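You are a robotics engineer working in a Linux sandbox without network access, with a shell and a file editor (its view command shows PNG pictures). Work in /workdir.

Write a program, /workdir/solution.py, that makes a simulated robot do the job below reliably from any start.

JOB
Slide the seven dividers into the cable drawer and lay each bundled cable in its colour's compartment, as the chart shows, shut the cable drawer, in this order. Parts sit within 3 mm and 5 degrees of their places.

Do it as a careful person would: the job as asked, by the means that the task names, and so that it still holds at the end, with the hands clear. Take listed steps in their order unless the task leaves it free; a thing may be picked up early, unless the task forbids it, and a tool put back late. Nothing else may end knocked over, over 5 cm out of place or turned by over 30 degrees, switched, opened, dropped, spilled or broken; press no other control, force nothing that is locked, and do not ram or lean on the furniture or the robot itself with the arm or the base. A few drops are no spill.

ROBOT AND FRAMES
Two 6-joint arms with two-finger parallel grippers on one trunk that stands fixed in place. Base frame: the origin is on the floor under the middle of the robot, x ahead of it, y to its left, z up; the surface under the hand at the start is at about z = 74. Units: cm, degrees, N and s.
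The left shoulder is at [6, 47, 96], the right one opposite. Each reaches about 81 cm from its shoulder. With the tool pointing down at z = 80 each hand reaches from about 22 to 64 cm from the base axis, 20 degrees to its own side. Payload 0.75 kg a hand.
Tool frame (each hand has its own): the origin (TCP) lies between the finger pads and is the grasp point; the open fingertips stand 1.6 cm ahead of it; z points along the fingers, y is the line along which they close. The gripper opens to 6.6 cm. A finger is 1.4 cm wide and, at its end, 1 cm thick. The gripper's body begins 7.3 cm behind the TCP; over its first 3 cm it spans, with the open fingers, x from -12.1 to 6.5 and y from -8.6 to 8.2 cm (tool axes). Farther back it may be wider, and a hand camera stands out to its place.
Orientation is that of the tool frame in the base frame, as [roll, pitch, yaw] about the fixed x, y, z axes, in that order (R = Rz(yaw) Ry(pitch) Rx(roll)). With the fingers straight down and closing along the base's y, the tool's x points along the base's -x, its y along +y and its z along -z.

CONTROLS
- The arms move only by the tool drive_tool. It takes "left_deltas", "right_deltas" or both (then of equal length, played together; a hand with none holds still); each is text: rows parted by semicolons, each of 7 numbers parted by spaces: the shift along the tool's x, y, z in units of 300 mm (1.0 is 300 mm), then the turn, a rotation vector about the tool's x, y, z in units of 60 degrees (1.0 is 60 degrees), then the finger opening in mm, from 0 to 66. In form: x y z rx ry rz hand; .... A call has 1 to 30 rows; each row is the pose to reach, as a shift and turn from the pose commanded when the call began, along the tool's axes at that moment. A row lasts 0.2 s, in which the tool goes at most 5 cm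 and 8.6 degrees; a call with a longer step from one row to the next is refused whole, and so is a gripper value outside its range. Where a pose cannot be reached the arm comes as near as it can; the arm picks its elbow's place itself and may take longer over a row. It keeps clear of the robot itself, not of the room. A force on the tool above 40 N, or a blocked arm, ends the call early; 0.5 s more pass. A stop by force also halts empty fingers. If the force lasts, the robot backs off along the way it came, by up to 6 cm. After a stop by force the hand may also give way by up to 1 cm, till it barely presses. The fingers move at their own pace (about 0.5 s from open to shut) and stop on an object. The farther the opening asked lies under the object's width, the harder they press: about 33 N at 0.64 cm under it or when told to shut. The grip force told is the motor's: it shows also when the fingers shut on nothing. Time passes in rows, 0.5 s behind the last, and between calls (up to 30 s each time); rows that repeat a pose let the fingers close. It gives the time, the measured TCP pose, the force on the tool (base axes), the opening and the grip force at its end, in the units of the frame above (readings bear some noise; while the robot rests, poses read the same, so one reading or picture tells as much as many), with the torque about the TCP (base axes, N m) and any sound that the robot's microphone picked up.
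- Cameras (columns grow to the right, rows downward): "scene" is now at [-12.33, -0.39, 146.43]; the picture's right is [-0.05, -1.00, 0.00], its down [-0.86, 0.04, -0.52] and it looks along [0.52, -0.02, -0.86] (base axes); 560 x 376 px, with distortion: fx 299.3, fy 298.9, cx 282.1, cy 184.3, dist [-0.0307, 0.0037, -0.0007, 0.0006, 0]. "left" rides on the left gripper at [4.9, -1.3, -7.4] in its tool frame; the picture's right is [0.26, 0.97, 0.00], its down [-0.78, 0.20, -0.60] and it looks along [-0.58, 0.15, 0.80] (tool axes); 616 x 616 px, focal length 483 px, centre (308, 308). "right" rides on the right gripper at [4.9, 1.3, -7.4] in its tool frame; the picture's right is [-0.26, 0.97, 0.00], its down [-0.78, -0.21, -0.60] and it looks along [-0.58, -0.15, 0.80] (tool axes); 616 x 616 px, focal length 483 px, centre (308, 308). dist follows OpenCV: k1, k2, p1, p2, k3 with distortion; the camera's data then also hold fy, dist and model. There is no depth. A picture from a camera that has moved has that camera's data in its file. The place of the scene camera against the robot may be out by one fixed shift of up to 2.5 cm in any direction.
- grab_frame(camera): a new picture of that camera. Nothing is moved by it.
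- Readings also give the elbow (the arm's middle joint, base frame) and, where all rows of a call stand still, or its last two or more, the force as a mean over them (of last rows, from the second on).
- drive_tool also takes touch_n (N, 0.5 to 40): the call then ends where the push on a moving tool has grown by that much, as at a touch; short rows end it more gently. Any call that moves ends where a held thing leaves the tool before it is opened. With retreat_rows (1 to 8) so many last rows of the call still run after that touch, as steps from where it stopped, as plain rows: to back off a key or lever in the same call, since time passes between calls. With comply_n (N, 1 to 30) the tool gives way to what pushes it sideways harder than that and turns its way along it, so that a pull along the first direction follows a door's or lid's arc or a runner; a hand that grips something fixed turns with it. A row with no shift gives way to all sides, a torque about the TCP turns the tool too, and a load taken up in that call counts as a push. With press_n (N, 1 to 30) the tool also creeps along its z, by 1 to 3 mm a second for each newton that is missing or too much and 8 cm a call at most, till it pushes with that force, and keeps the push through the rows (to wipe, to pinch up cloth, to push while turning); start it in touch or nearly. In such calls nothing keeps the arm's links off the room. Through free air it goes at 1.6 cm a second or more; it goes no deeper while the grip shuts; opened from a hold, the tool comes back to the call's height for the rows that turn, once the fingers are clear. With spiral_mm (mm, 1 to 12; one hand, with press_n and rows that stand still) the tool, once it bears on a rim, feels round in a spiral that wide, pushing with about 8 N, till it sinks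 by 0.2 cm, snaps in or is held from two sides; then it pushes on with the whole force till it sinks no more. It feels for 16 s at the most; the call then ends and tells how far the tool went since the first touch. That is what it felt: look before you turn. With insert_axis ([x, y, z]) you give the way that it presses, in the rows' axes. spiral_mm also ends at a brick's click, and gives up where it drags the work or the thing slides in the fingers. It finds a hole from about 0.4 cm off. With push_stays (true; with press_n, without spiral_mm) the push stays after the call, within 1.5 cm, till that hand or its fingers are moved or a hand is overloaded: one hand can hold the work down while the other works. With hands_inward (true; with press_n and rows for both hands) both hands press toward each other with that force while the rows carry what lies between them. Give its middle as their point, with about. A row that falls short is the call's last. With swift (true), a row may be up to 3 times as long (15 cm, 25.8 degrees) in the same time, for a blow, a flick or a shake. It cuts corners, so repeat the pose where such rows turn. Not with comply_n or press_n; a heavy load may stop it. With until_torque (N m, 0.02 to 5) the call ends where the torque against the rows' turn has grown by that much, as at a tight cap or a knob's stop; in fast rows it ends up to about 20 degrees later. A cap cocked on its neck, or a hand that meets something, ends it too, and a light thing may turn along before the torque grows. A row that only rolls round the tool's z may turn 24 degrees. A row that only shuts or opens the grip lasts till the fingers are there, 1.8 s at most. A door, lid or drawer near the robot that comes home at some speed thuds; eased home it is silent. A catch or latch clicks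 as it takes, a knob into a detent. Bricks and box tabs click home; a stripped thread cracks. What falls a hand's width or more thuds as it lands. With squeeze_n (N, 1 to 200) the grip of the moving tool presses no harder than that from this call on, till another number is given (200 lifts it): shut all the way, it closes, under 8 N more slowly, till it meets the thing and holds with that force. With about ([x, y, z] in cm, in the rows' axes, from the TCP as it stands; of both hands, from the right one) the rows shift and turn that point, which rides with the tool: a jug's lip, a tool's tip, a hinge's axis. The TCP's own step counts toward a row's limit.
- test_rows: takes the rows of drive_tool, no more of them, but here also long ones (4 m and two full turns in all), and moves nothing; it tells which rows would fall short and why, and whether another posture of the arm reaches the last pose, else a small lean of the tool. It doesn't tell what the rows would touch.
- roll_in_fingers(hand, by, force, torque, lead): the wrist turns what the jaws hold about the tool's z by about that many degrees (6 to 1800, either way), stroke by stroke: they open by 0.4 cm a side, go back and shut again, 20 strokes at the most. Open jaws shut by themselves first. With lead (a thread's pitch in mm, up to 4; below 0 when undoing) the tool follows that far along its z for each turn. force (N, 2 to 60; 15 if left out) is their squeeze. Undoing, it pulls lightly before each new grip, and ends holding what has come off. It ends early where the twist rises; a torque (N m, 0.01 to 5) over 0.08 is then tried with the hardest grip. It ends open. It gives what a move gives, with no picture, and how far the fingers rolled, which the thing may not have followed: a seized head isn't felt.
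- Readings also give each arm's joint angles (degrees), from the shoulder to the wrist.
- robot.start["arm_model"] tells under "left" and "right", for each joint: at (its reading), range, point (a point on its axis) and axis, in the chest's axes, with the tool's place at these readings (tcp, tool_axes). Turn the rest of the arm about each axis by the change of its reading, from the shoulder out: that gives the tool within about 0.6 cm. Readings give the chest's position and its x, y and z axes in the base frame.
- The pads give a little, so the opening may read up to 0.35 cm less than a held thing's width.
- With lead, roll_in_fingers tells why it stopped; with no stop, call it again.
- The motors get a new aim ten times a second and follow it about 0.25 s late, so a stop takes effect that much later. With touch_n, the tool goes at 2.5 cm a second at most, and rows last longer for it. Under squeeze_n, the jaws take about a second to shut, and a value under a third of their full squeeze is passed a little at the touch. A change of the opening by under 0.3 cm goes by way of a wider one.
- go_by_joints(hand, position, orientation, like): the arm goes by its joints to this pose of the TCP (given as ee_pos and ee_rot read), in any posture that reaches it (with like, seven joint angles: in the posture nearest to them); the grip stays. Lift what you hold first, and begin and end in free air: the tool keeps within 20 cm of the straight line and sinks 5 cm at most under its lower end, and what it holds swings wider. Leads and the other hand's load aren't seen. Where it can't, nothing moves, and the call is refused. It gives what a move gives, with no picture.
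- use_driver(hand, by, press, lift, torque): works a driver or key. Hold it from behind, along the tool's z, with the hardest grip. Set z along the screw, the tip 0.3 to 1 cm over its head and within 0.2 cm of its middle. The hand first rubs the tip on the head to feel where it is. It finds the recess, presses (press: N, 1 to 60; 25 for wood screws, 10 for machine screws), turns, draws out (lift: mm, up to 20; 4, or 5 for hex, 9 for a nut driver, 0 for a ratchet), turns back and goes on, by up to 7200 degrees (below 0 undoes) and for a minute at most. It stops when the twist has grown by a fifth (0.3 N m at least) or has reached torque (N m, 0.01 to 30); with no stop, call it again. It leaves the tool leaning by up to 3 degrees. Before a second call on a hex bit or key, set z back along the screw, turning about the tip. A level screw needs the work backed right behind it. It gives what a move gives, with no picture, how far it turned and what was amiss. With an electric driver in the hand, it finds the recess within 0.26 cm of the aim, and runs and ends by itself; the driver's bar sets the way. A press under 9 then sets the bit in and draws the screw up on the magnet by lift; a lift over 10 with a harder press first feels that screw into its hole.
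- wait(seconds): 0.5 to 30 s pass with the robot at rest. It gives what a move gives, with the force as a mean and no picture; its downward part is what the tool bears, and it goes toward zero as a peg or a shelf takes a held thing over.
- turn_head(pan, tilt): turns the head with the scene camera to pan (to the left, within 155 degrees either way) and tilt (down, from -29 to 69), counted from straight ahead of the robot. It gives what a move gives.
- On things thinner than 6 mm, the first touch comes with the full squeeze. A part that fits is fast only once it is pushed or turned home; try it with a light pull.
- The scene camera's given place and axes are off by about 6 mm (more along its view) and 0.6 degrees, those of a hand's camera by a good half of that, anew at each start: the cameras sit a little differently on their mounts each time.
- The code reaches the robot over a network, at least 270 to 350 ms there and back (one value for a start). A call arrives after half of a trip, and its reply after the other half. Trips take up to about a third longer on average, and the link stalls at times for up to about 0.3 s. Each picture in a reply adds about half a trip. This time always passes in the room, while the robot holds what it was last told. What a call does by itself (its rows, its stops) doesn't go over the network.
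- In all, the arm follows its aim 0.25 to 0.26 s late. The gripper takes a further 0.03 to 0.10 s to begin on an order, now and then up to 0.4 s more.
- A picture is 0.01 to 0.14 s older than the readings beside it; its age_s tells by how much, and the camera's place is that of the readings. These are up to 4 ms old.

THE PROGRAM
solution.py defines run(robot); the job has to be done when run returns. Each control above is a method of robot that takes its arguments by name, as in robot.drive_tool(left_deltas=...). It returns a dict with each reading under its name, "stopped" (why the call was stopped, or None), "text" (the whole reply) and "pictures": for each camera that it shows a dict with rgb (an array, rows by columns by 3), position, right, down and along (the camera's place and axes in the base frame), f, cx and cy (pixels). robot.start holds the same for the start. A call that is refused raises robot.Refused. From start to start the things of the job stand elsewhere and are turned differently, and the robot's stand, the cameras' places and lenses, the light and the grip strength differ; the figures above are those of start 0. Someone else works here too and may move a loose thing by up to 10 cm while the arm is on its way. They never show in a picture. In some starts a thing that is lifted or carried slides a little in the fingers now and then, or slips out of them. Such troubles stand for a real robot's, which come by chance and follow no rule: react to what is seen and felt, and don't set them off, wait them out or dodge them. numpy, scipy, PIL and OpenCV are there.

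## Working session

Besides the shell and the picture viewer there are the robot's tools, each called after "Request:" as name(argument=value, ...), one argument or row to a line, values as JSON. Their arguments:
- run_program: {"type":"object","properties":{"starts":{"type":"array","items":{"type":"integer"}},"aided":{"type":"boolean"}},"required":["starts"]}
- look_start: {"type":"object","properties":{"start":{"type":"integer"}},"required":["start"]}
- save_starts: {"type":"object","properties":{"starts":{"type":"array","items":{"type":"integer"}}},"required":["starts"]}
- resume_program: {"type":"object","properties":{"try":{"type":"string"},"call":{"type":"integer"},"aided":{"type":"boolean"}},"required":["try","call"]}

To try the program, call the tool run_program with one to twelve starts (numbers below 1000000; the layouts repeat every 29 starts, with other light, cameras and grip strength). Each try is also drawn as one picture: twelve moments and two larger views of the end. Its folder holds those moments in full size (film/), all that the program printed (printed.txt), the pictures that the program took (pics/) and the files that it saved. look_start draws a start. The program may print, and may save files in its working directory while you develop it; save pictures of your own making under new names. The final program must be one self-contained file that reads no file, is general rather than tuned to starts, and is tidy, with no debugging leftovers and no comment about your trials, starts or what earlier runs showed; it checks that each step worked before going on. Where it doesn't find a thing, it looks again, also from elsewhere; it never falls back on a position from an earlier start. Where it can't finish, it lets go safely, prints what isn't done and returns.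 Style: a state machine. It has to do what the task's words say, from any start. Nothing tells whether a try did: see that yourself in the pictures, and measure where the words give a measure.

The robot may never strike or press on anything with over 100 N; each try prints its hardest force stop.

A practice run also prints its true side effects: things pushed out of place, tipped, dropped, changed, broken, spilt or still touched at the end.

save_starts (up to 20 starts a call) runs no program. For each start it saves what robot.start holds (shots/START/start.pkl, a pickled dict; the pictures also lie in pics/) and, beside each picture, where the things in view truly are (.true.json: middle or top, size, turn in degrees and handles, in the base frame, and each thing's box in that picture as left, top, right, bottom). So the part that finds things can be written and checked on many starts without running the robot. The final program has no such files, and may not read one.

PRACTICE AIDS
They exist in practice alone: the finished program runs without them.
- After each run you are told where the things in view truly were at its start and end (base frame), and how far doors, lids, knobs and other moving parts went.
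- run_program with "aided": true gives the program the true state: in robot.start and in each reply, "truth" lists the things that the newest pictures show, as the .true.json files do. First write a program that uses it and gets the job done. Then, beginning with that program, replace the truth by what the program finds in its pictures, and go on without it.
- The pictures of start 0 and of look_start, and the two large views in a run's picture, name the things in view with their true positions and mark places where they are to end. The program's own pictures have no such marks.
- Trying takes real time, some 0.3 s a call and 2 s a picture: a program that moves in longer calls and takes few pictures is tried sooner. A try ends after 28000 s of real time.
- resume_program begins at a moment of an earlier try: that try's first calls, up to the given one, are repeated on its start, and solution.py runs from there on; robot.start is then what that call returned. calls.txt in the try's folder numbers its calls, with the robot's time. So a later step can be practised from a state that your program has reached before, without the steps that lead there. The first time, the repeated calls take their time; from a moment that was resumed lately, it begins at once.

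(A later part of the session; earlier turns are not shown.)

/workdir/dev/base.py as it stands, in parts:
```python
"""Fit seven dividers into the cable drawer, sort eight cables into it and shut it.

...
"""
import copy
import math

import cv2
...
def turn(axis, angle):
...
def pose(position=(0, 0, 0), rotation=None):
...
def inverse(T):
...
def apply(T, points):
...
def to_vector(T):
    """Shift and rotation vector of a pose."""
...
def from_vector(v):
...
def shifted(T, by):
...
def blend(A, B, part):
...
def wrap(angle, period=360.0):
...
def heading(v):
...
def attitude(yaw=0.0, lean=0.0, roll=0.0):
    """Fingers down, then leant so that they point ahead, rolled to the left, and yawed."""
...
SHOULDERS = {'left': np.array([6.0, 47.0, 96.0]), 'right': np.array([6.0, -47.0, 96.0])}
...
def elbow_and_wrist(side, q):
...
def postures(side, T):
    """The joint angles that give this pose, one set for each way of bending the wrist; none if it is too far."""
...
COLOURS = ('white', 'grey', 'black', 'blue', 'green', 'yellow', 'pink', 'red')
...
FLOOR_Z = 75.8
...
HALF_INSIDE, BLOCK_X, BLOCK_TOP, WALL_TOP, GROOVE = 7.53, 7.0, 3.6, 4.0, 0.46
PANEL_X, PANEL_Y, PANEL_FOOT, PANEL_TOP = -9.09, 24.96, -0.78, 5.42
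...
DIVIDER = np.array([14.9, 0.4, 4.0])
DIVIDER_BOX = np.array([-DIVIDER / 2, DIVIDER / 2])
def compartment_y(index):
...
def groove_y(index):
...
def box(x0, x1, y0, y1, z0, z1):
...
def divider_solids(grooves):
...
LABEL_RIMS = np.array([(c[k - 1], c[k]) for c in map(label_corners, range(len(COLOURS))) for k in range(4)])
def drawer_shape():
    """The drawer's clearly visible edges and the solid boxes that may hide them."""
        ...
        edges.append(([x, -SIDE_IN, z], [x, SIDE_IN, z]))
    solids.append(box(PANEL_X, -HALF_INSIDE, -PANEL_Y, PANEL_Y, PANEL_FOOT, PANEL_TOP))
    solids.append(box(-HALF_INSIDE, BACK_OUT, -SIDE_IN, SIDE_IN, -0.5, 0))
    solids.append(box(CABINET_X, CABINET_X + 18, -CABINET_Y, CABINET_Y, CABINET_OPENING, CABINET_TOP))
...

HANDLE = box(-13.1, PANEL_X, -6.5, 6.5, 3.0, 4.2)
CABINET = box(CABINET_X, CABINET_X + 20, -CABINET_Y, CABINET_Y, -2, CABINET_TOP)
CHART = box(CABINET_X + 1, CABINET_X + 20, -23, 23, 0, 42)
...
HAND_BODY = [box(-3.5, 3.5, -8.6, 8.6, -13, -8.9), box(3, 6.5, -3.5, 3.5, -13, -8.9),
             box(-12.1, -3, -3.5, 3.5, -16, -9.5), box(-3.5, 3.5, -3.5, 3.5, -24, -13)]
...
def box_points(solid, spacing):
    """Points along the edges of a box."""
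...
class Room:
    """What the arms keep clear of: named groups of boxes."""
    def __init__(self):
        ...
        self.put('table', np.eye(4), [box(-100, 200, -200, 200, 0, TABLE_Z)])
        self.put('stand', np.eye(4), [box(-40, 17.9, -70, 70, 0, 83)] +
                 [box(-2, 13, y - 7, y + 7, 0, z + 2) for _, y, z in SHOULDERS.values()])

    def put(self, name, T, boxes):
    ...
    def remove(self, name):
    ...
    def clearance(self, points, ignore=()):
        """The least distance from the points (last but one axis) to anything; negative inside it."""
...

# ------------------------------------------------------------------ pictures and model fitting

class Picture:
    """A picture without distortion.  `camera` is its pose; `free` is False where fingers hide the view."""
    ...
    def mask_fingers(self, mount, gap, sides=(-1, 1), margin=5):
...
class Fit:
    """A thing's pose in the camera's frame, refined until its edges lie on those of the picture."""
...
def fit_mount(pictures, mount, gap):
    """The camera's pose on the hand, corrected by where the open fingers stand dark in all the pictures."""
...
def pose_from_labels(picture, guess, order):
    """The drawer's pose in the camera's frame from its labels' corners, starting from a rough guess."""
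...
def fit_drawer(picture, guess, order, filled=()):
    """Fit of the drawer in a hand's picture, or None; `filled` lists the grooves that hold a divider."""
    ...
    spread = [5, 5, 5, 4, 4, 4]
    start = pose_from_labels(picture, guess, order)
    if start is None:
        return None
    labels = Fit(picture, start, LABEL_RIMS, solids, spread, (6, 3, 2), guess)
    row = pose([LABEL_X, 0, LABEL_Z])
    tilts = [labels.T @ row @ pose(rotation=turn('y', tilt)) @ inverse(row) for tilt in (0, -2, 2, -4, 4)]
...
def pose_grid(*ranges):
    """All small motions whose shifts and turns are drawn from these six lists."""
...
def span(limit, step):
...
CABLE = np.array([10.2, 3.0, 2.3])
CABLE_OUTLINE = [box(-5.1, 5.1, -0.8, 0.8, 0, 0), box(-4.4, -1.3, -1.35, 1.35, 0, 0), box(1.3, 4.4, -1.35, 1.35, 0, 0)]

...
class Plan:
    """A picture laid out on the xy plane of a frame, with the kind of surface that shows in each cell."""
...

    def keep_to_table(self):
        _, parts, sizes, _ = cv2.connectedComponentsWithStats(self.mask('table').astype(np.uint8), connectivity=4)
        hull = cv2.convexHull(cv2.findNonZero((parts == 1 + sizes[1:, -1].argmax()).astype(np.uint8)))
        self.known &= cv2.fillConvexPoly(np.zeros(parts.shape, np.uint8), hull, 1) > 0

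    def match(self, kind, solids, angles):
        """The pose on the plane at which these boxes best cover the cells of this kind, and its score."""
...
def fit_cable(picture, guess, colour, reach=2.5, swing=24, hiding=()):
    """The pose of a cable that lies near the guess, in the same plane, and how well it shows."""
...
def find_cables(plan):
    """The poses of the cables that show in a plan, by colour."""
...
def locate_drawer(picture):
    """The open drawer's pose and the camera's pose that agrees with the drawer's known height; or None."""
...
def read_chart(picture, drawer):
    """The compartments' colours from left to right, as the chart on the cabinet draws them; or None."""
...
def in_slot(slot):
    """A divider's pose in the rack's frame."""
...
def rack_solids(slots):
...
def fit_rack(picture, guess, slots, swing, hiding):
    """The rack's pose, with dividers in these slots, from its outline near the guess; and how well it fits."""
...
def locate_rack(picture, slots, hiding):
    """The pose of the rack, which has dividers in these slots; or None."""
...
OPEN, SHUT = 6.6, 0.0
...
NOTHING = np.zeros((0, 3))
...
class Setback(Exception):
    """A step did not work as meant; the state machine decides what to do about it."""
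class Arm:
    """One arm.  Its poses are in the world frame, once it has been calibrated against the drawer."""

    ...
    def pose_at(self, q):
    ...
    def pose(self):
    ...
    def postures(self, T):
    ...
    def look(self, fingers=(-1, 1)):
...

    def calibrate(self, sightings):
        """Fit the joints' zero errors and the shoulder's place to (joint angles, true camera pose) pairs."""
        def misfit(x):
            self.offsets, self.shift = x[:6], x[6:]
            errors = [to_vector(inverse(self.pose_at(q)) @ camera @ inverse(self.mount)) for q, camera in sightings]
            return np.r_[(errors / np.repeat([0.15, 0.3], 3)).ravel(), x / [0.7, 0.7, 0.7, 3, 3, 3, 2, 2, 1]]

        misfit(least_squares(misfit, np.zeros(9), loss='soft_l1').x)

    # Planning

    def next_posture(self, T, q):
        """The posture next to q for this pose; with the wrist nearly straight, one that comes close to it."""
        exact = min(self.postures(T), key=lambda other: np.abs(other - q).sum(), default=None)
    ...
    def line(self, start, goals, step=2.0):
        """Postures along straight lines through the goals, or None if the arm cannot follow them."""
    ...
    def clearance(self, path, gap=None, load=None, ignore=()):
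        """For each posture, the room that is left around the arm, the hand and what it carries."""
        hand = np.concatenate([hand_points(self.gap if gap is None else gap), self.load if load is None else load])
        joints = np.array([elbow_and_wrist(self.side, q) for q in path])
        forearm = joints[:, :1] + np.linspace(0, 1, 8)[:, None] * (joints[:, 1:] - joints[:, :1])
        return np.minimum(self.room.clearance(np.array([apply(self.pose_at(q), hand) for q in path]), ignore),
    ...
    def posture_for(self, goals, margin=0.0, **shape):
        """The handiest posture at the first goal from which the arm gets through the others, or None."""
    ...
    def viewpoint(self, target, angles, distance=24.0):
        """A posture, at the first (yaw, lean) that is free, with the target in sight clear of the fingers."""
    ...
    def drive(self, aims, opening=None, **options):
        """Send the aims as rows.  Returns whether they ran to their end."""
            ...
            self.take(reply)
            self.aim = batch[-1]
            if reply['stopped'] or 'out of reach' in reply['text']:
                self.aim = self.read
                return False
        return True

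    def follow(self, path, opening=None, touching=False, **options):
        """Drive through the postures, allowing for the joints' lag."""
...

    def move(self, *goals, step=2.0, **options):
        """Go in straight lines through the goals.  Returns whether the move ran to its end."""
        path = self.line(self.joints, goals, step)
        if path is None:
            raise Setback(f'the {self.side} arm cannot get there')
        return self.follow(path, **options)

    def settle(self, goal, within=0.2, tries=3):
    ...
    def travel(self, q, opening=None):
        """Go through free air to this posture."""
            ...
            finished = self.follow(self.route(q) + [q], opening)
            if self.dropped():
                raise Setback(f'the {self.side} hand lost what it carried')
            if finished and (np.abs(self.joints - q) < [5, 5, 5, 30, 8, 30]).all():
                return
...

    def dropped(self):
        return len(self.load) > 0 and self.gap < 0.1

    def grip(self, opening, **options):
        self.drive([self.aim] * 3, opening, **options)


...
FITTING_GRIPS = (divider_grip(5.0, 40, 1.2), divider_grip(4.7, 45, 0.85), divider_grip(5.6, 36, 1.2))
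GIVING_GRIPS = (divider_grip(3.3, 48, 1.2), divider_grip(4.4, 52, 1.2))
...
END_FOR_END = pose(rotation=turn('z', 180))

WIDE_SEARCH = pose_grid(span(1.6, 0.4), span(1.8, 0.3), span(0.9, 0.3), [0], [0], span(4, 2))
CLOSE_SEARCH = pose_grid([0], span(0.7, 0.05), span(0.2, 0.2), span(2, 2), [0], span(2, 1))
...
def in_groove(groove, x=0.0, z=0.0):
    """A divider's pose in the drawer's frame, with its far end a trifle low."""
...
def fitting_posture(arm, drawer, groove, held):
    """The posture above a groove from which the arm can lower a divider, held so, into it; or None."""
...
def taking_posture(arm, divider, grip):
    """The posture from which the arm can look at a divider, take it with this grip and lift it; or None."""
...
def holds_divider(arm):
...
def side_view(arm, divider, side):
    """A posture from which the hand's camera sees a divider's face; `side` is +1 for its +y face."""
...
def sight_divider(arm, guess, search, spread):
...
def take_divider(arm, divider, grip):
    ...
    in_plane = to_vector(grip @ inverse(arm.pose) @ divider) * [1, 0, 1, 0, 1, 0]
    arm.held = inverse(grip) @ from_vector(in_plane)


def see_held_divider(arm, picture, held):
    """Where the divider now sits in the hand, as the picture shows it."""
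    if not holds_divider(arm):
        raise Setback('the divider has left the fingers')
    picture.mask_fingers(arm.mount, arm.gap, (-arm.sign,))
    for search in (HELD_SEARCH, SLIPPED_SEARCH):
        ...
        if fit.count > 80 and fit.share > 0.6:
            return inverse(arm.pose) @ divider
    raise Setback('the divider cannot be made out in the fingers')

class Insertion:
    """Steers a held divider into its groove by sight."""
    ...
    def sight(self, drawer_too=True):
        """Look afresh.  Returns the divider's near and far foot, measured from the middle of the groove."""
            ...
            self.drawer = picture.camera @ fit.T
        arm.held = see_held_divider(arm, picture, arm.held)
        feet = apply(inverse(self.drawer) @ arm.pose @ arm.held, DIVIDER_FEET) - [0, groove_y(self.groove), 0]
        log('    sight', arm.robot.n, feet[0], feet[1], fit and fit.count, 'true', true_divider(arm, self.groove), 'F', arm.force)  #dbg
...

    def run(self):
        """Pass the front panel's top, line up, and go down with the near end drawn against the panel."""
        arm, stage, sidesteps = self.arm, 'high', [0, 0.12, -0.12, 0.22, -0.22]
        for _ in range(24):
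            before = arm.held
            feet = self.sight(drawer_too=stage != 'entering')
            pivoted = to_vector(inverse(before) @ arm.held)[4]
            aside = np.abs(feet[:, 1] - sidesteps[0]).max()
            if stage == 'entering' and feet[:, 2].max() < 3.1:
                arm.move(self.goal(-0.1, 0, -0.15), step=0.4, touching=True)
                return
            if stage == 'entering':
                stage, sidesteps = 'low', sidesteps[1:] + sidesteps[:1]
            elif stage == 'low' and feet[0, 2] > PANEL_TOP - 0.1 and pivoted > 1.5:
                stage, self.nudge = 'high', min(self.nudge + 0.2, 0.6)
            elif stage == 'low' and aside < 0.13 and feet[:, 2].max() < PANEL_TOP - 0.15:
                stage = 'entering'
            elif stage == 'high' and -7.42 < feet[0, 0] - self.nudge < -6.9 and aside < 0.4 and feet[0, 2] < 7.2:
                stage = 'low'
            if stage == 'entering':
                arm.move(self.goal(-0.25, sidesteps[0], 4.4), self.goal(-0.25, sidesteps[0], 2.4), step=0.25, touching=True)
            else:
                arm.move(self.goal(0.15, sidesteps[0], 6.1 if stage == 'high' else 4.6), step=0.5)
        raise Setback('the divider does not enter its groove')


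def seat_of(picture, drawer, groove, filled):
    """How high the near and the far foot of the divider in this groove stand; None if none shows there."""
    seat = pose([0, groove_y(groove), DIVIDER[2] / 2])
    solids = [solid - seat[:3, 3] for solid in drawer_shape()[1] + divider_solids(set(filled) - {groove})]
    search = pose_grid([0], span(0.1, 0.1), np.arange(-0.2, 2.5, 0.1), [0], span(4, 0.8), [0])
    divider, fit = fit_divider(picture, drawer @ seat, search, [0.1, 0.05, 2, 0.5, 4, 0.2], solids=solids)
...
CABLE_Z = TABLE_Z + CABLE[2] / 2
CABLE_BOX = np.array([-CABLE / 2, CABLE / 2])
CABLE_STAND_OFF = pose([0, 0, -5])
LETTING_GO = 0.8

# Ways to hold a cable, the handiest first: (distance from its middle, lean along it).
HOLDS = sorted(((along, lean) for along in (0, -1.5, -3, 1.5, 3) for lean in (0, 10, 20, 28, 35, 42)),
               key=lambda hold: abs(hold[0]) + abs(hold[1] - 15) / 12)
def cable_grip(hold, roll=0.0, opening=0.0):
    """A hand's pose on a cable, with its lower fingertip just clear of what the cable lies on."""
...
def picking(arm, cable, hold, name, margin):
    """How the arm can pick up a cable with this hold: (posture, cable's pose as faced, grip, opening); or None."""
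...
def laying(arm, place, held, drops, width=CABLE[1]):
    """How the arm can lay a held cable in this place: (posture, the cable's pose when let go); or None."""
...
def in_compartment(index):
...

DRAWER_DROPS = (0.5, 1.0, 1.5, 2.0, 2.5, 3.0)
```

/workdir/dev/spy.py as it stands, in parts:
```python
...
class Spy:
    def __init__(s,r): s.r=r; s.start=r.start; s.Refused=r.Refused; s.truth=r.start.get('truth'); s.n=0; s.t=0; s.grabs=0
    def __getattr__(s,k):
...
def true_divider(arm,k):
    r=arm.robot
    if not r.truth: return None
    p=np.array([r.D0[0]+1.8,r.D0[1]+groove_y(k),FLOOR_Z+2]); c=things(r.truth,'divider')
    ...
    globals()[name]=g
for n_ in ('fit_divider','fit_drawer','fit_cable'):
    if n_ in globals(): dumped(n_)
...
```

```bash
cd /workdir && python3 - <<'E'
f='src/g_arm.py'; s=open(f).read()
s=s.replace('''    def calibrate(self, sightings):
        """Fit the joints' zero errors and the shoulder's place to (joint angles, true camera pose) pairs."""
        def misfit(x):
            self.offsets, self.shift = x[:6], x[6:]
            errors = [to_vector(inverse(self.pose_at(q)) @ camera @ inverse(self.mount)) for q, camera in sightings]
            return np.r_[(errors / np.repeat([0.15, 0.3], 3)).ravel(), x / [0.7, 0.7, 0.7, 3, 3, 3, 2, 2, 1]]

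        misfit(least_squares(misfit, np.zeros(9), loss='soft_l1').x)
''','''    def calibrate(self, sightings):
        """Fit the joints' zero errors and the shoulder's place to (joint angles, true camera pose) pairs.

        Returns the distance that is left for each pair."""
        def errors(x):
            self.offsets, self.shift = x[:6], x[6:]
            return np.array([to_vector(inverse(self.pose_at(q)) @ camera @ inverse(self.mount)) for q, camera in sightings])

        def misfit(x):
            return np.r_[(errors(x) / np.repeat([0.15, 0.3], 3)).ravel(), x / [1.2, 0.7, 0.7, 4, 4, 4, 2, 2, 1]]

        return np.linalg.norm(errors(least_squares(misfit, np.zeros(9), loss='soft_l1').x)[:, :3], axis=1)
''')
s=s.replace('''        joints = np.array([elbow_and_wrist(self.side, q) for q in path])
''','''        joints = np.array([elbow_and_wrist(self.side, q) for q in path]) + self.shift
''')
s=s.replace('''            self.aim = batch[-1]
            if reply['stopped'] or 'out of reach' in reply['text']:
                self.aim = self.read
                return False
        return True
''','''            finished = not reply['stopped'] and 'out of reach' not in reply['text']
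            self.aim = batch[-1] if finished else self.read
            if self.held is not None and (self.gap < 0.1 or 'left the tool' in str(reply['stopped'])):
                raise Setback(f'the {self.side} hand lost what it held')
            if not finished:
                return False
        return True
''')
s=s.replace('''        """Go in straight lines through the goals.  Returns whether the move ran to its end."""
        path = self.line(self.joints, goals, step)
        if path is None:
            raise Setback(f'the {self.side} arm cannot get there')
        return self.follow(path, **options)
''','''        """Go in straight lines through the goals; only a move that is meant to touch may end early."""
        path = self.line(self.joints, goals, step)
        if path is None:
            raise Setback(f'the {self.side} arm cannot get there')
        if not self.follow(path, touching=touching, **options) and not touching:
            raise Setback(f'the {self.side} arm was stopped')
''').replace("def move(self, *goals, step=2.0, **options)","def move(self, *goals, step=2.0, touching=False, **options)")
s=s.replace('''            if self.dropped():
                raise Setback(f'the {self.side} hand lost what it carried')
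''','')
s=s.replace('''    def dropped(self):
        return len(self.load) > 0 and self.gap < 0.1

    def grip(self, opening, **options):
        self.drive([self.aim] * 3, opening, **options)
''','''    def rise(self, height):
        """Go straight up, as far towards this height as the arm can."""
        for part in (1, 0.6, 0.3):
            path = self.line(self.joints, [shifted(self.pose, [0, 0, part * height])], 1.0)
            if path:
                self.follow(path, touching=True)
                return

    def park(self):
        """Stand by the arm's own shoulder, clear of the other arm and of the head's view."""
        T = pose([22, 45 * self.sign, 104], attitude())
        if np.linalg.norm(self.pose[:3, 3] - T[:3, 3]) > 6:
            self.travel(self.posture_for([T], load=NOTHING))

    def grip(self, opening, **options):
        self.drive([self.aim] * 3, opening, **options)

    def hold(self, held, solid):
        """Note that a thing of this shape sits in the hand with this pose."""
        self.held, self.load = held, apply(held, box_points(solid, 2.5))

    def let_go(self, opening):
        self.held, self.load = None, NOTHING
        self.grip(opening)
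''')
open(f,'w').write(s)

f='src/e_drawer.py'; s=open(f).read()
s=s.replace('''    start = pose_from_labels(picture, guess, order)
    if start is None:
        return None
    labels = Fit(picture, start, LABEL_RIMS, solids, spread, (6, 3, 2), guess)
''','''    start = pose_from_labels(picture, guess, order)
    if start is None:
        return None
    labels = Fit(picture, start, LABEL_RIMS, solids, spread, (6, 3, 2), guess)
''')
open(f,'w').write(s)

f='src/h_dividers.py'; s=open(f).read()
s=s.replace("WIDE_SEARCH = pose_grid(span(1.6, 0.4), span(1.8, 0.3), span(0.9, 0.3), [0], [0], span(4, 2))","WIDE_SEARCH = pose_grid(span(1.6, 0.4), span(1.8, 0.3), span(0.9, 0.3), [0], [0], span(4, 2))")
s=s.replace("    arm.held = inverse(grip) @ from_vector(in_plane)\n","    arm.hold(inverse(grip) @ from_vector(in_plane), DIVIDER_BOX)\n")
s=s.replace('''def see_held_divider(arm, picture, held):
    """Where the divider now sits in the hand, as the picture shows it."""
    if not holds_divider(arm):
        raise Setback('the divider has left the fingers')
''','''def see_held_divider(arm, picture):
    """Note where the divider now sits in the hand, as the picture shows it."""
    held = arm.held
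''').replace("            return inverse(arm.pose) @ divider\n","            arm.hold(inverse(arm.pose) @ divider, DIVIDER_BOX)\n            return\n")
s=s.replace("        arm.held = see_held_divider(arm, picture, arm.held)\n","        see_held_divider(arm, picture)\n")
a=s.index("    def run(self):"); b=s.index("def seat_of")
s=s[:a]+'''    def run(self):
        """Pass the front panel's top, line up, and go down with the near end drawn against the panel."""
        arm, stage, sidesteps = self.arm, 'high', [0, 0.12, -0.12, 0.22, -0.22]
        for _ in range(24):
            before = arm.held
            feet = self.sight(drawer_too=stage != 'entering')
            pivoted = to_vector(inverse(before) @ arm.held)[4]
            aside = np.abs(feet[:, 1] - sidesteps[0]).max()
            if stage == 'entering' and feet[:, 2].max() < 3.1:
                arm.move(self.goal(-0.1, 0, -0.15), step=0.4, touching=True)
                return
            if stage == 'entering':
                stage, sidesteps = 'low', sidesteps[1:] + sidesteps[:1]
            elif stage == 'low' and feet[0, 2] > PANEL_TOP - 0.1 and pivoted > 1.5:
                stage, self.nudge = 'high', min(self.nudge + 0.2, 0.6)
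            elif stage == 'low' and aside < 0.17 and feet[:, 2].max() < PANEL_TOP - 0.15:
                stage = 'entering'
            elif stage == 'high' and -7.45 < feet[0, 0] - self.nudge < -6.9 and aside < 0.4 and feet[0, 2] < 7.2:
                stage = 'low'
            if stage == 'entering':
                arm.move(*(self.goal(-0.25, sidesteps[0], z) for z in (4.2, 2.4)), step=0.25, touching=True)
            else:
                # The joints overshoot when they reverse, so each correction goes on downward if there is room.
                top, bottom = (6.5, 5.75) if stage == 'high' else (4.9, 4.3)
                height = feet[:, 2].mean() - 0.15
                height = min(height, top) if height > bottom else top + 0.4 * (height < bottom - 0.3)
                arm.move(self.goal(0.15, sidesteps[0], height), step=0.5, touching=feet[:, 2].min() < 4.1)
        raise Setback('the divider does not enter its groove')


'''+s[b:]
open(f,'w').write(s)

f='src/f_z_colour.py'; s=open(f).read()
s=s.replace('''    def keep_to_table(self):
''','''    def keep_to_table(self):
        """Leave out all that lies off the table.  Returns the table's outline in the world."""
''').replace('''hull, 1) > 0
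''','''hull, 1) > 0
        return apply(self.frame, self.cells[hull[:, 0, 1], hull[:, 0, 0]])[:, :2].astype(np.float32)
''')
s=s.replace("CABLE_OUTLINE = [box(-5.1, 5.1, -0.8, 0.8, 0, 0), box(-4.4, -1.3, -1.35, 1.35, 0, 0), box(1.3, 4.4, -1.35, 1.35, 0, 0)]","CABLE_OUTLINE = [box(-5.0, 5.0, -0.8, 0.8, -0.3, 0.3)] + [box(s * 1.5, s * 4.2, -1.3, 1.3, -0.5, 0.5) for s in (-1, 1)]")
open(f,'w').write(s)

f='src/i_cables.py'; s=open(f).read()
s+='''def sight_cable(arm, guess, colour, hiding):
    """The pose of a cable that lies near the guess, as the hand's camera shows it; or None."""
    cable, score = fit_cable(arm.look(), guess, colour, hiding=hiding)
    log('  sight', colour, arm.robot.n, to_vector(inverse(guess) @ cable)[[0, 1, 5]], round(float(score), 2), 'true', true_cable(arm, cable, colour))  #dbg
    return cable if score > 0.35 else None


def take_cable(arm, cable, grip):
    """Close on a cable that the hand stands off from, and lift it."""
    arm.move(cable @ grip @ CABLE_STAND_OFF @ pose([0, 0, 1]), cable @ grip, step=0.8)
    log('   hand', to_vector(inverse(cable @ grip) @ arm.pose))  #dbg
    arm.grip(SHUT)
    log('   gap', arm.gap)  #dbg
    if not 1.2 < arm.gap < 3.6:
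        raise Setback('the fingers missed the cable')
    in_plane = to_vector(inverse(arm.pose) @ cable @ grip)[:3] * [1, 0, 1]
    across = pose(rotation=attitude(0, math.degrees(math.asin(grip[0, 2]))))
    arm.hold(pose(in_plane) @ inverse(shifted(across, grip[:3, 3])), CABLE_BOX)
    arm.move(shifted(cable @ grip @ pose([0, 0, -2]), [0, 0, 2]), step=1.0)


def set_down(arm, let_go):
    """Lower the held cable to this pose, let go of it and rise."""
    goal = let_go @ inverse(arm.held)
    arm.move(shifted(goal, [0, 0, min(2.5, arm.pose[2, 3] - goal[2, 3])]), goal, step=0.6, touching=True)
    log('   lowered', to_vector(inverse(let_go) @ arm.pose @ arm.held), arm.gap)  #dbg
    arm.let_go(arm.gap + LETTING_GO)
    arm.rise(5.5)


# ------------------------------------------------------------------ sliding the drawer

TRAVEL = 17.0


def sliding(arms, drawer, start, end):
    """How shut fingers can slide the drawer between two depths: (arm, posture, goals); or None.

    They push on the front beside the handle, and pull on the inside of the front."""
    x, z = (PANEL_X - 0.35, 3.8) if end > start else (-HALF_INSIDE + 1.3, 3.6)
    approach = [-1.5, 0, 1.0] if end > start else [0.8, 0, 3.5]
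    leans = (45, 35, 52) if end > start else (12, 20, 28)
    for y in (9, 15, 21):
        for arm in sorted(arms, key=lambda a: -a.sign * drawer[1, 3]):
            for lean in leans:
                first, last = (drawer @ pose([x + depth, arm.sign * y, z], attitude(0, lean)) for depth in (start, end))
                aside = drawer[:3, :3] @ approach
                goals = [shifted(first, aside + [0, 0, 1]), shifted(first, aside * [1, 1, 0]), last]
                q = arm.posture_for(goals + [shifted(last, aside)], 0.5, gap=SHUT, ignore=('drawer',))
                if q is not None:
                    return arm, q, goals + [shifted(last, aside)]
    return None


'''
open(f,'w').write(s)
E
cat > src/j_job.py <<'E'
# ------------------------------------------------------------------ the job

HEAD_POSES = ((0, 50), (18, 54), (-18, 54), (0, 60))
MOST_SETBACKS = 14

# Views of the drawer for calibrating the left arm: (point looked at, yaws, leans, distance).
CALIBRATION_VIEWS = (((0, 10, 2), (-50, -40, -30), (30, 20, 10), 44),
                     ((0, 14, 2), (10, 0, -10, -20), (20, 30, 10), 36),
                     ((0, 18, 2), (-15, -25, -40), (8, 18, 30), 28),
                     ((2, 14, 2), (-55, -45), (22, 30, 40), 28),
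                     ((2, 17, 2), (-25, -35, -45), (38, 30), 22),
                     ((2, 8, 2), (0, -12, -24, -36, -48), (30, 40), 25))


class Job:
    """The state machine.  Each state is a method that returns the next state, or None at the end."""

    def __init__(self, robot):
        self.robot, self.room = robot, Room()
        self.arms = [Arm(robot, side, self.room) for side in ('left', 'right')]
        self.room.put('unseen', np.eye(4), [box(20, 50, -70, 70, 0, 82), box(50, 90, -70, 70, 0, 84)])
        self.open_drawer = self.head_error = self.order = self.table = self.rack = None
        self.uncalibrated, self.depth, self.is_shut = list(self.arms), 0.0, False
        self.slots, self.filled, self.cables, self.laid, self.blocked = list(range(7)), [], {}, [], []
        self.arm = self.groove = self.colour = self.spot = None

    def run(self):
        state, setbacks = self.survey, 0
        while state:
            log(state.__name__, self.robot.n, self.robot.t)  #dbg
            try:
                state = state()
            except (Setback, self.robot.Refused) as trouble:
                print(f'{state.__name__}: {trouble}')
                log('SETBACK', state.__name__, trouble, self.robot.n); save_state(self)  #dbg
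                setbacks += 1
                state = self.recover if setbacks < MOST_SETBACKS else self.give_up if state != self.give_up else None
        self.report()

    def report(self):
        undone = [f'the divider of groove {k + 1}' for k in range(7) if k not in self.filled]
        undone += [f'the {colour} cable' for colour in COLOURS if colour not in self.laid]
        undone += [] if self.is_shut else ['shutting the drawer']
        print('Not done: ' + ', '.join(undone) if undone else 'Done.')

    # What is known of the room

    @property
    def drawer(self):
        return self.open_drawer @ pose([self.depth, 0, 0])

    def furniture(self):
        """The drawer and its cabinet, as things that hide others."""
        return [(self.drawer, drawer_shape()[1][:-1] + [HANDLE]), (self.open_drawer, [CABINET, CHART])]

    def refresh_room(self):
        self.room.remove('unseen')
        for name, (T, solids) in zip(('drawer', 'cabinet'), self.furniture()):
            self.room.put(name, T, solids)
        self.room.put('dividers', self.drawer, divider_solids(self.filled))
        if self.rack is not None:
            self.room.put('rack', self.rack, rack_solids(self.slots))
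        for colour in COLOURS:
            self.room.remove(colour)
        for colour, cable in self.cables.items():
            self.room.put(colour, cable, [CABLE_BOX])

    def other(self, arm):
        return self.arms[1 - self.arms.index(arm)]

    def engage(self, arm):
        """Make this the working arm; the other one gets out of its way."""
        self.other(arm).park()
        self.arm = arm
        return arm

    def head_picture(self, pan, tilt):
        self.robot.turn_head(pan=pan, tilt=tilt)
        picture = Picture(self.robot.grab_frame(camera='scene')['pictures']['scene'])
        if self.head_error is not None:
            picture.camera = picture.camera @ self.head_error
        dump('scene', picture)  #dbg
        return picture

    def sight_drawer(self, picture):
        """The drawer's pose as a hand's picture shows it; notes it if the drawer has slid."""
        fit = fit_drawer(picture, inverse(picture.camera) @ self.drawer, self.order, self.filled)
        if fit is None:
            log('  drawer not fitted')  #dbg
            return self.drawer
        drawer = picture.camera @ fit.T
        off = to_vector(inverse(self.drawer) @ drawer)
        log('  drawer off', off, fit.count)  #dbg
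        if np.abs(off[1:]).max() > 2.5:
            return self.drawer
        if abs(off[0]) > 0.7:
            self.depth = max(0.0, self.depth + off[0])
            self.refresh_room()
        return drawer

    # Finding things

    def survey(self):
        """Look over the table from the head, from one head pose after another until all is found."""
        for arm in sorted(self.arms, key=lambda a: a is not self.arm):
            arm.park()
        for pan, tilt in HEAD_POSES:
            picture = self.head_picture(pan, tilt)
            if self.find_drawer(picture) and self.find_loose_things(picture):
                return self.calibrate if self.uncalibrated else self.choose
        raise Setback('not everything is in sight')

    def find_drawer(self, picture):
        if self.open_drawer is None:
            found = locate_drawer(picture)
            if found is None:
                return False
            self.open_drawer, self.head_error = found[0], inverse(picture.camera) @ found[1]
            picture.camera = found[1]
        self.order = self.order or read_chart(picture, self.open_drawer)
        return self.order is not None

    def find_loose_things(self, picture):
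        if self.slots:
            self.rack = locate_rack(picture, self.slots, self.furniture())
        plan = Plan(picture, pose([46, 0, CABLE_Z]), 27, 70, 0.3, self.furniture())
        self.table = plan.keep_to_table()
        self.cables = {colour: T for colour, T in find_cables(plan).items() if colour not in self.laid}
        self.refresh_room()
        return self.rack is not None and (len(self.filled) < 7 or len(self.cables) + len(self.laid) == len(COLOURS))

    def calibrate(self):
        """Learn where an arm's hand and camera truly are by looking at the drawer from several postures."""
        arm, pictures = self.engage(self.uncalibrated[0]), []
        for target, yaws, leans, distance in CALIBRATION_VIEWS:
            angles = [(yaw * arm.sign, lean) for yaw in yaws for lean in leans]
            q = arm.viewpoint(apply(self.drawer, np.multiply(target, [1, arm.sign, 1])), angles, distance)
            if q is not None:
                arm.travel(q, OPEN)
                pictures.append(arm.look())
        mount = fit_mount(pictures, arm.mount, arm.gap) if pictures else None
        if mount is None:
            raise Setback(f'the {arm.side} camera does not show its fingers')
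        arm.mount = mount
        dump('calibrate', arm.side, mount, arm.gap, self.drawer, *pictures)  #dbg
        for _ in range(2):
            sightings = []
            for picture in pictures:
                picture.mask_fingers(mount, arm.gap)
                fit = fit_drawer(picture, inverse(arm.pose_at(picture.joints) @ mount) @ self.drawer, self.order)
                sightings += [(picture.joints, self.drawer @ inverse(fit.T))] if fit else []
            errors = arm.calibrate(sightings) if len(sightings) >= 3 else np.zeros(0)
            log('  calibrated', len(pictures), errors, arm.offsets, arm.shift)  #dbg
        if (errors < 0.5).sum() < 3:
            raise Setback(f'the {arm.side} camera does not show the drawer well enough')
        self.uncalibrated.remove(arm)
        self.room.put_stand(arm.shift)
        return self.calibrate if self.uncalibrated else self.choose

    def choose(self):
        """Go on with the first step of the job that is not done."""
        self.refresh_room()
        for arm in self.arms:
            if arm.held is not None:
                self.arm = arm
                return self.lay_cable if len(self.filled) == 7 else self.fit_divider
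        if self.depth > 0 and not self.blocked and len(self.laid) < len(COLOURS):
            return self.reopen
        if len(self.filled) < 7:
            return self.take_divider
        if len(self.laid) < len(COLOURS):
            return self.take_cable if self.cables else self.survey
        return self.shut

    # Dividers

    def take_divider(self):
        """Find the leftmost divider in the rack and lift it out, with a grip that suits an empty groove."""
        if not self.slots:
            raise Setback('no divider is left in the rack')
        divider = self.rack @ in_slot(self.slots[0])
        arm, self.groove, grip = next(self.divider_plans(divider), (None,) * 3)
        if arm is None:
            raise Setback('the next divider is out of reach')
        self.engage(arm).travel(side_view(arm, divider, 1), OPEN)
        picture = arm.look()
        rack, score = fit_rack(picture, self.rack, self.slots, 8, self.furniture())
        log('  rack', self.slots[0], 'to', self.groove, to_vector(inverse(self.rack) @ rack)[[0, 1, 5]], round(float(score), 2), 'true', true_offset(arm, rack @ in_slot(self.slots[0])))  #dbg
        if score < 0.3 or np.linalg.norm((rack - self.rack)[:3, 3]) > 2:
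            raise Setback('the rack is not where it was')
        self.rack = rack
        self.refresh_room()
        take_divider(arm, rack @ in_slot(self.slots[0]), grip)
        self.slots.pop(0)
        self.refresh_room()
        arm.move(shifted(arm.pose, [0, 0, 2.5]), shifted(arm.pose, [0, 0, 5]), step=1.2)
        return self.fit_divider

    def fitter(self, groove):
        """The arm that can fill this groove, and its grip for that."""
        return next(((arm, grip) for arm in sorted(self.arms, key=lambda a: -a.sign * self.rack[1, 3])
                     for grip in FITTING_GRIPS if fitting_posture(arm, self.drawer, groove, inverse(grip)) is not None), (None, None))

    def divider_plans(self, divider):
        for groove in sorted(set(range(7)) - set(self.filled)):
            fitter, fitting_grip = self.fitter(groove)
            for arm in sorted(self.arms, key=lambda a: a is not fitter) if fitter else []:
                for grip in [fitting_grip] if arm is fitter else GIVING_GRIPS:
                    if taking_posture(arm, divider, grip) is not None:
                        yield arm, groove, grip

    def hand_over(self):
        """Hold the divider out across the middle; the other hand takes its free end."""
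        giver, (taker, grip) = self.arm, self.fitter(self.groove)
        for x, y, z in ((-20, 0, 85), (-22, 0, 87), (-24, 0, 89), (-20, 0, 89)):
            place = pose([min(self.drawer[0, 3], 56) + x, y, z], turn('z', -90 * giver.sign))
            q = giver.posture_for([place @ inverse(giver.held)], 1.5)
            if q is not None and taking_posture(taker, place @ END_FOR_END, grip) is not None:
                break
        giver.travel(q)
        see_held_divider(giver, giver.look())
        giver.move(place @ inverse(giver.held))
        divider = giver.pose @ giver.held @ END_FOR_END
        self.room.put('hand', giver.pose, HAND_BODY)
        self.room.put('given', divider, [DIVIDER_BOX])
        self.arm = taker
        taker.travel(side_view(taker, divider, -taker.sign), OPEN)
        take_divider(taker, sight_divider(taker, divider, WIDE_SEARCH, [2, 2, 2, 3, 3, 3]), grip)
        self.arm = giver
        self.room.remove('given')
        self.room.put('hand', taker.pose, HAND_BODY)
        self.room.put('given', taker.pose @ taker.held, [DIVIDER_BOX])
        giver.let_go(2.5)
        giver.move(giver.pose @ pose([0, 0, -4]), giver.pose @ pose([-1, 0, -8]))
        self.engage(taker)
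        self.room.remove('hand')
        self.room.remove('given')
        return self.fit_divider

    def fit_divider(self):
        arm = self.arm
        if self.fitter(self.groove)[0] is not arm:
            return self.hand_over
        arm.travel(fitting_posture(arm, self.drawer, self.groove, arm.held))
        Insertion(arm, self.drawer, self.groove, self.order, self.filled).run()
        self.leave_divider()
        return self.check_divider

    def leave_divider(self):
        arm = self.arm
        arm.let_go(2.0)
        self.room.put('dividers', self.drawer, divider_solids(self.filled + [self.groove]))
        arm.move(arm.pose @ pose([0, 0, -1.5]), shifted(arm.pose, [-2, 0, 5]), touching=True)

    def look_into_drawer(self, y):
        """A picture by the working hand from above the drawer's front, about this far to the left in it."""
        arm = self.arm
        views = (self.drawer @ pose([-7 - k / 2, y + arm.sign * k / 2, 11], attitude(-arm.sign * k, lean))
                 for k in range(0, 20, 2) for lean in (20, 30))
        arm.travel(next((q for q in (arm.posture_for([T], 2, gap=OPEN) for T in views) if q is not None), None), OPEN)
        return arm.look()

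    def check_divider(self):
        """See that the divider stands on the floor in its groove; press it home if it stands high."""
        arm, groove = self.arm, self.groove
        for offset in (6.5, 5, 8):
            picture = self.look_into_drawer(np.clip(groove_y(groove) + arm.sign * offset, -23, 23))
            drawer = self.sight_drawer(picture)
            feet = seat_of(picture, drawer, groove, self.filled)
            log('  DIVIDER', groove, arm.side, feet, 'true', true_divider(arm, groove))  #dbg
            if feet is not None and feet.max() < 0.22:
                self.filled.append(groove)
                return self.choose
            if feet is not None:
                self.press_home(drawer, feet)
        raise Setback('the divider does not sit in its groove')

    def press_home(self, drawer, feet):
        arm, grip = self.arm, self.fitter(self.groove)[1]
        slope = math.degrees((feet[0] - feet[1]) / DIVIDER[0])
        self.room.put('dividers', self.drawer, divider_solids(self.filled))
        take_divider(arm, drawer @ in_groove(self.groove, 0, feet.mean()) @ pose(rotation=turn('y', slope)), grip)
        arm.move(drawer @ in_groove(self.groove, 0, -0.5) @ inverse(arm.held), step=0.3, touching=True)
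        self.leave_divider()

    # Cables

    def compartment(self, colour, drawer=None):
        return (self.drawer if drawer is None else drawer) @ in_compartment(self.order.index(colour))

    def direct_plan(self, colour, cable):
        """How one arm can take this cable straight to its compartment: (arm, picking); or None."""
        place = self.compartment(colour)
        for arm in self.arms:
            for hold in HOLDS if arm.sign * place[1, 3] > -4 else []:
                if hold[1] >= 20 and arm.postures(shifted(place, [0, 0, 3]) @ cable_grip((hold[0], hold[1] + 8), -16 * arm.sign)):
                    pick = picking(arm, cable, hold, colour, 0.5)
                    if pick and laying(arm, place, inverse(cable_grip(hold)), DRAWER_DROPS[2::2], CABLE_WAIST):
                        return arm, pick
        return None

    def free_spots(self, colour):
        """Places on the table where a cable would lie well clear of all else, the most central first."""
        outline = box_points(CABLE_BOX, 1.0)
        for y in (0, 4, -4, 8, -8, 12, -12, 17, -17, 22, -22, 28, -28):
            for back, yaw in ((21, 0), (24, 0), (22, 45), (22, -45), (21, 90), (26, 90)):
                spot = pose([self.open_drawer[0, 3] - back, y, CABLE_Z], turn('z', yaw))
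                points = apply(spot, outline)
                if (self.room.clearance(points, ('table', colour)) > 1.5 and
                        min(cv2.pointPolygonTest(self.table, tuple(p), True) for p in points[:, :2]) > 2):
                    yield spot

    def relay_plan(self, colour):
        """How a cable can be moved to a place from which it gets to its compartment: (arm, picking, place); or None."""
        options = ((arm, hold, picking(arm, self.cables[colour], hold, colour, margin))
                   for margin in (0.5, 0.15) for hold in HOLDS for arm in self.arms)
        picks = list(itertools.islice((option for option in options if option[2]), 6))
        self.room.remove(colour)
        try:
            for spot in self.free_spots(colour) if picks else []:
                if self.depth > 0 or self.direct_plan(colour, spot):
                    for (arm, hold, pick), faced in itertools.product(picks, (spot, spot @ END_FOR_END)):
                        if laying(arm, faced, inverse(cable_grip(hold)), TABLE_DROPS):
                            return arm, pick, faced
            return None
        finally:
            self.refresh_room()

    def cable_plans(self):
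        waiting = [colour for colour in self.order if colour in self.cables]
        for colour in [] if self.blocked else waiting:
            plan = self.direct_plan(colour, self.cables[colour])
            if plan:
                yield colour, *plan, None
        for colour in self.blocked or waiting:
            plan = self.relay_plan(colour) if colour in self.cables else None
            if plan:
                yield colour, *plan

    def take_cable(self):
        """Pick up a cable: one that can go straight to its compartment if there is one, else one to move nearer."""
        plan = next(self.cable_plans(), None)
        if plan is None and not self.blocked:
            return self.make_room
        if plan is None:
            self.blocked = []
            raise Setback('no cable can be reached')
        colour, arm, (q, guess, grip, opening), self.spot = plan
        log('  plan', colour, arm.side, to_vector(grip)[[0, 2]], grip[:3, 2], opening, 'spot', None if self.spot is None else self.spot[:2, 3])  #dbg
        self.engage(arm).travel(q, opening)
        cable = sight_cable(arm, guess, colour, self.furniture())
        if cable is None:
            raise Setback(f'the {colour} cable is not where it was')
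        self.cables[colour], off = cable, to_vector(inverse(guess) @ cable)
        if np.linalg.norm(off[:3]) > 1.3 or abs(off[5]) > 10:
            return self.choose
        self.colour = colour
        del self.cables[colour]
        self.refresh_room()
        take_cable(arm, cable, grip)
        return self.lay_cable

    def lay_cable(self):
        arm, colour = self.arm, self.colour
        place, drops = (self.compartment(colour), DRAWER_DROPS) if self.spot is None else (self.spot, TABLE_DROPS)
        plan = laying(arm, place, arm.held, drops, arm.gap)
        if plan is None:
            raise Setback(f'the {colour} cable cannot be laid down as it is held')
        arm.travel(plan[0])
        if self.spot is not None:
            set_down(arm, plan[1])
            self.cables[colour] = self.spot
            self.blocked = [other for other in self.blocked if other != colour]
            return self.choose
        seen = self.compartment(colour, self.sight_drawer(arm.look()))
        log('  drop', to_vector(inverse(place) @ plan[1]))  #dbg
        set_down(arm, seen @ inverse(place) @ plan[1])
        return self.check_cable

    def check_cable(self):
        """See that the cable lies in its compartment, front to back."""
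        colour = self.colour
        picture = self.look_into_drawer(compartment_y(self.order.index(colour)))
        drawer = self.sight_drawer(picture)
        place = self.compartment(colour, drawer)
        cable, score = fit_cable(picture, place, colour, 1.5, 18, [(drawer, [FRONT_PANEL])])
        off = to_vector(inverse(place) @ cable)
        log('  CABLE', colour, self.arm.side, off[[0, 1, 5]], round(float(score), 2), 'true', true_laid(self.arm, colour))  #dbg
        if score < 0.35 or abs(off[0]) > 2.6 or abs(off[1]) > 1.6:
            raise Setback(f'the {colour} cable does not lie in its compartment')
        self.laid.append(colour)
        return self.choose

    # The drawer

    def slide(self, depth, beyond):
        """Ease the drawer to this depth, aiming a little beyond it.  Returns how far short the fingers stop."""
        plan = sliding(self.arms, self.open_drawer, self.depth, depth + beyond)
        if plan is None:
            raise Setback('the drawer is out of reach')
        arm, q, (_, start, end, away) = plan
        self.engage(arm).travel(q, SHUT)
        arm.move(start, step=1.0)
        near = blend(end, start, min(1.0, 2.5 / np.linalg.norm((end - start)[:3, 3])))
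        arm.move(near, step=0.8, touching=True)
        arm.move(end, step=0.25, touching=True)
        short = (inverse(self.open_drawer) @ (end - arm.pose))[0, 3] - beyond
        log('  slid', depth, 'short', short, 'F', arm.force)  #dbg
        arm.move(shifted(arm.pose, (away - end)[:3, 3]), touching=True)
        self.depth = depth if abs(short) < 0.8 or short * beyond < 0 else depth - short
        self.refresh_room()
        return short

    def make_room(self):
        """Push the drawer part of the way in, to get at cables that lie against its front."""
        self.slide(8.0, 0.0)
        self.blocked = list(self.cables)
        return self.choose

    def reopen(self):
        self.slide(0.0, -0.8)
        self.sight_drawer(self.look_into_drawer(9 * self.arm.sign))
        if self.depth > 0:
            raise Setback('the drawer has not come fully open')
        return self.choose

    def shut(self):
        self.slide(TRAVEL, 0.9)
        if self.depth < TRAVEL:
            raise Setback('the drawer stops short of shut')
        self.arm.park()
        self.is_shut = True
        return None

    # Trouble

    def recover(self):
        """Get the hands free of whatever they are near, then look at everything again."""
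        for arm in sorted(self.arms, key=lambda a: a is not self.arm):
            if arm.held is None or arm.gap < 0.1:
                arm.let_go(max(arm.gap, arm.opening, 1.5) if arm.gap < 1 else min(OPEN, arm.gap + LETTING_GO))
            if arm.pose[2, 3] < FLOOR_Z + 9:
                arm.rise(5)
        self.room.remove('hand')
        self.room.remove('given')
        return self.survey

    def give_up(self):
        """Lay down whatever is held on a free part of the table and stand clear."""
        for arm in self.arms:
            arm.park()
        return None


def run(robot):
    robot = Spy(robot)  #dbg
    job = Job(robot)  #dbg
    return dev_run(job)  #dbg
    Job(robot).run()
E
python3 - <<'E'
f='/workdir/src/c_z_room.py'; s=open(f).read()
s=s.replace('''        self.put('stand', np.eye(4), [box(-40, 17.9, -70, 70, 0, 83)] +
                 [box(-2, 13, y - 7, y + 7, 0, z + 2) for _, y, z in SHOULDERS.values()])
''','''        self.put_stand(np.zeros(3))

    def put_stand(self, origin):
        self.put('stand', pose(origin), [box(-40, 17.9, -70, 70, 0, 83)] +
                 [box(-2, 13, y - 7, y + 7, 0, z + 2) for _, y, z in SHOULDERS.values()])
''')
open(f,'w').write(s)
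f='/workdir/src/a_head.py'; s=open(f).read()
s=s.replace("import copy\n","import copy\nimport itertools\n"); open(f,'w').write(s)
f='/workdir/src/c_shapes.py'; s=open(f).read()
s=s.replace("    solids.append(box(PANEL_X, -HALF_INSIDE, -PANEL_Y, PANEL_Y, PANEL_FOOT, PANEL_TOP))\n","    solids.append(FRONT_PANEL)\n").replace("HANDLE = box(","FRONT_PANEL = box(PANEL_X, -HALF_INSIDE, -PANEL_Y, PANEL_Y, PANEL_FOOT, PANEL_TOP)\nHANDLE = box(")
open(f,'w').write(s)
f='/workdir/src/i_cables.py'; s=open(f).read()
s=s.replace("DRAWER_DROPS = (0.5, 1.0, 1.5, 2.0, 2.5, 3.0)\n\n\n","").replace("LETTING_GO = 0.8\n","CABLE_WAIST, LETTING_GO = 2.2, 0.8\nDRAWER_DROPS, TABLE_DROPS = (0.5, 1.0, 1.5, 2.0, 2.5, 3.0), (0.4, 1.0)\n")
open(f,'w').write(s)
f='/workdir/dev/spy.py'; s=open(f).read()
s=s.replace("s.truth=r.start.get('truth');","s.truth=r.start.get('truth'); s.D0=(things(s.truth or [],'cable drawer') or [{'centre':None}])[0]['centre'];").replace("if not r.truth: return None","if not r.truth or r.D0 is None: return None")
s=s.replace("('fit_divider','fit_drawer','fit_cable')","('fit_divider','fit_drawer','fit_cable','fit_rack')")
s+='''
JOB=[]
def to_true(): 
    j=JOB[0]; d=j.robot.D0; return pose([d[0]+1.8,d[1],FLOOR_Z])@inverse(j.open_drawer)
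def true_cable(arm,G,colour):
    c=things(arm.robot.truth or [],'bundled cable')
    if not c or arm.robot.D0 is None: return None
    G=to_true()@G; t=min(c,key=lambda x:np.linalg.norm(x['centre']-G[:3,3])); return np.r_[apply(inverse(G),t['centre']),wrap(t['yaw']-heading(G[:3,0]),180),t['foot_top_z'][1]-t['foot_top_z'][0]]
def true_laid(arm,colour): return true_cable(arm,JOB[0].compartment(colour),colour)
_to=true_offset
def true_offset(arm,G): return None if arm.robot.D0 is None else _to(arm,to_true()@G)
def save_state(job):
    st={k:(job.arms.index(v) if isinstance(v,Arm) else v) for k,v in job.__dict__.items() if k not in('robot','room','arms','uncalibrated')}
    pickle.dump((st,[{k:v for k,v in a.__dict__.items() if k not in('robot','room')} for a in job.arms],job.room.groups,job.robot.D0),open(f'state{job.robot.n}.pkl','wb'))
def load_state(job,blob):
    st,arms,job.room.groups,job.robot.D0=pickle.loads(blob); job.__dict__.update(st); job.uncalibrated=[]; job.arm=None if job.arm is None else job.arms[job.arm]
    for a,d in zip(job.arms,arms): a.__dict__.update(d)
def dev_setup(job): pass
def dev_run(job):
    import traceback
    JOB.append(job); dev_setup(job)
    try: job.run()
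    except Exception: log(traceback.format_exc()); print(traceback.format_exc()[-400:])
'''
open(f,'w').write(s)
E
cat > dev/x_cab.py <<'E'
_choose=Job.choose
def choose(self):
    if len(self.filled)<7:
        self.filled=list(range(7)); self.room.put('full rack',self.rack,rack_solids(range(7))); self.slots=[]
    return _choose(self)
Job.choose=choose
MOST_SETBACKS=4
E
cat > dev/build.sh <<'E'
#!/bin/sh
cd /workdir && cat src/*.py > dev/base.py && cat dev/base.py dev/spy.py "$@" > solution.py && python3 -m py_compile solution.py && (python3 -m pyflakes solution.py 2>/dev/null | grep -v redefinition; true)
E
chmod +x dev/build.sh; dev/build.sh dev/x_cab.py; python3 dev/t_cab.py | tail -1
```

```text
[-0.01  0.05  0.88  0.77  0.45] [0.26 0.27 1.11 0.06 0.03]
```

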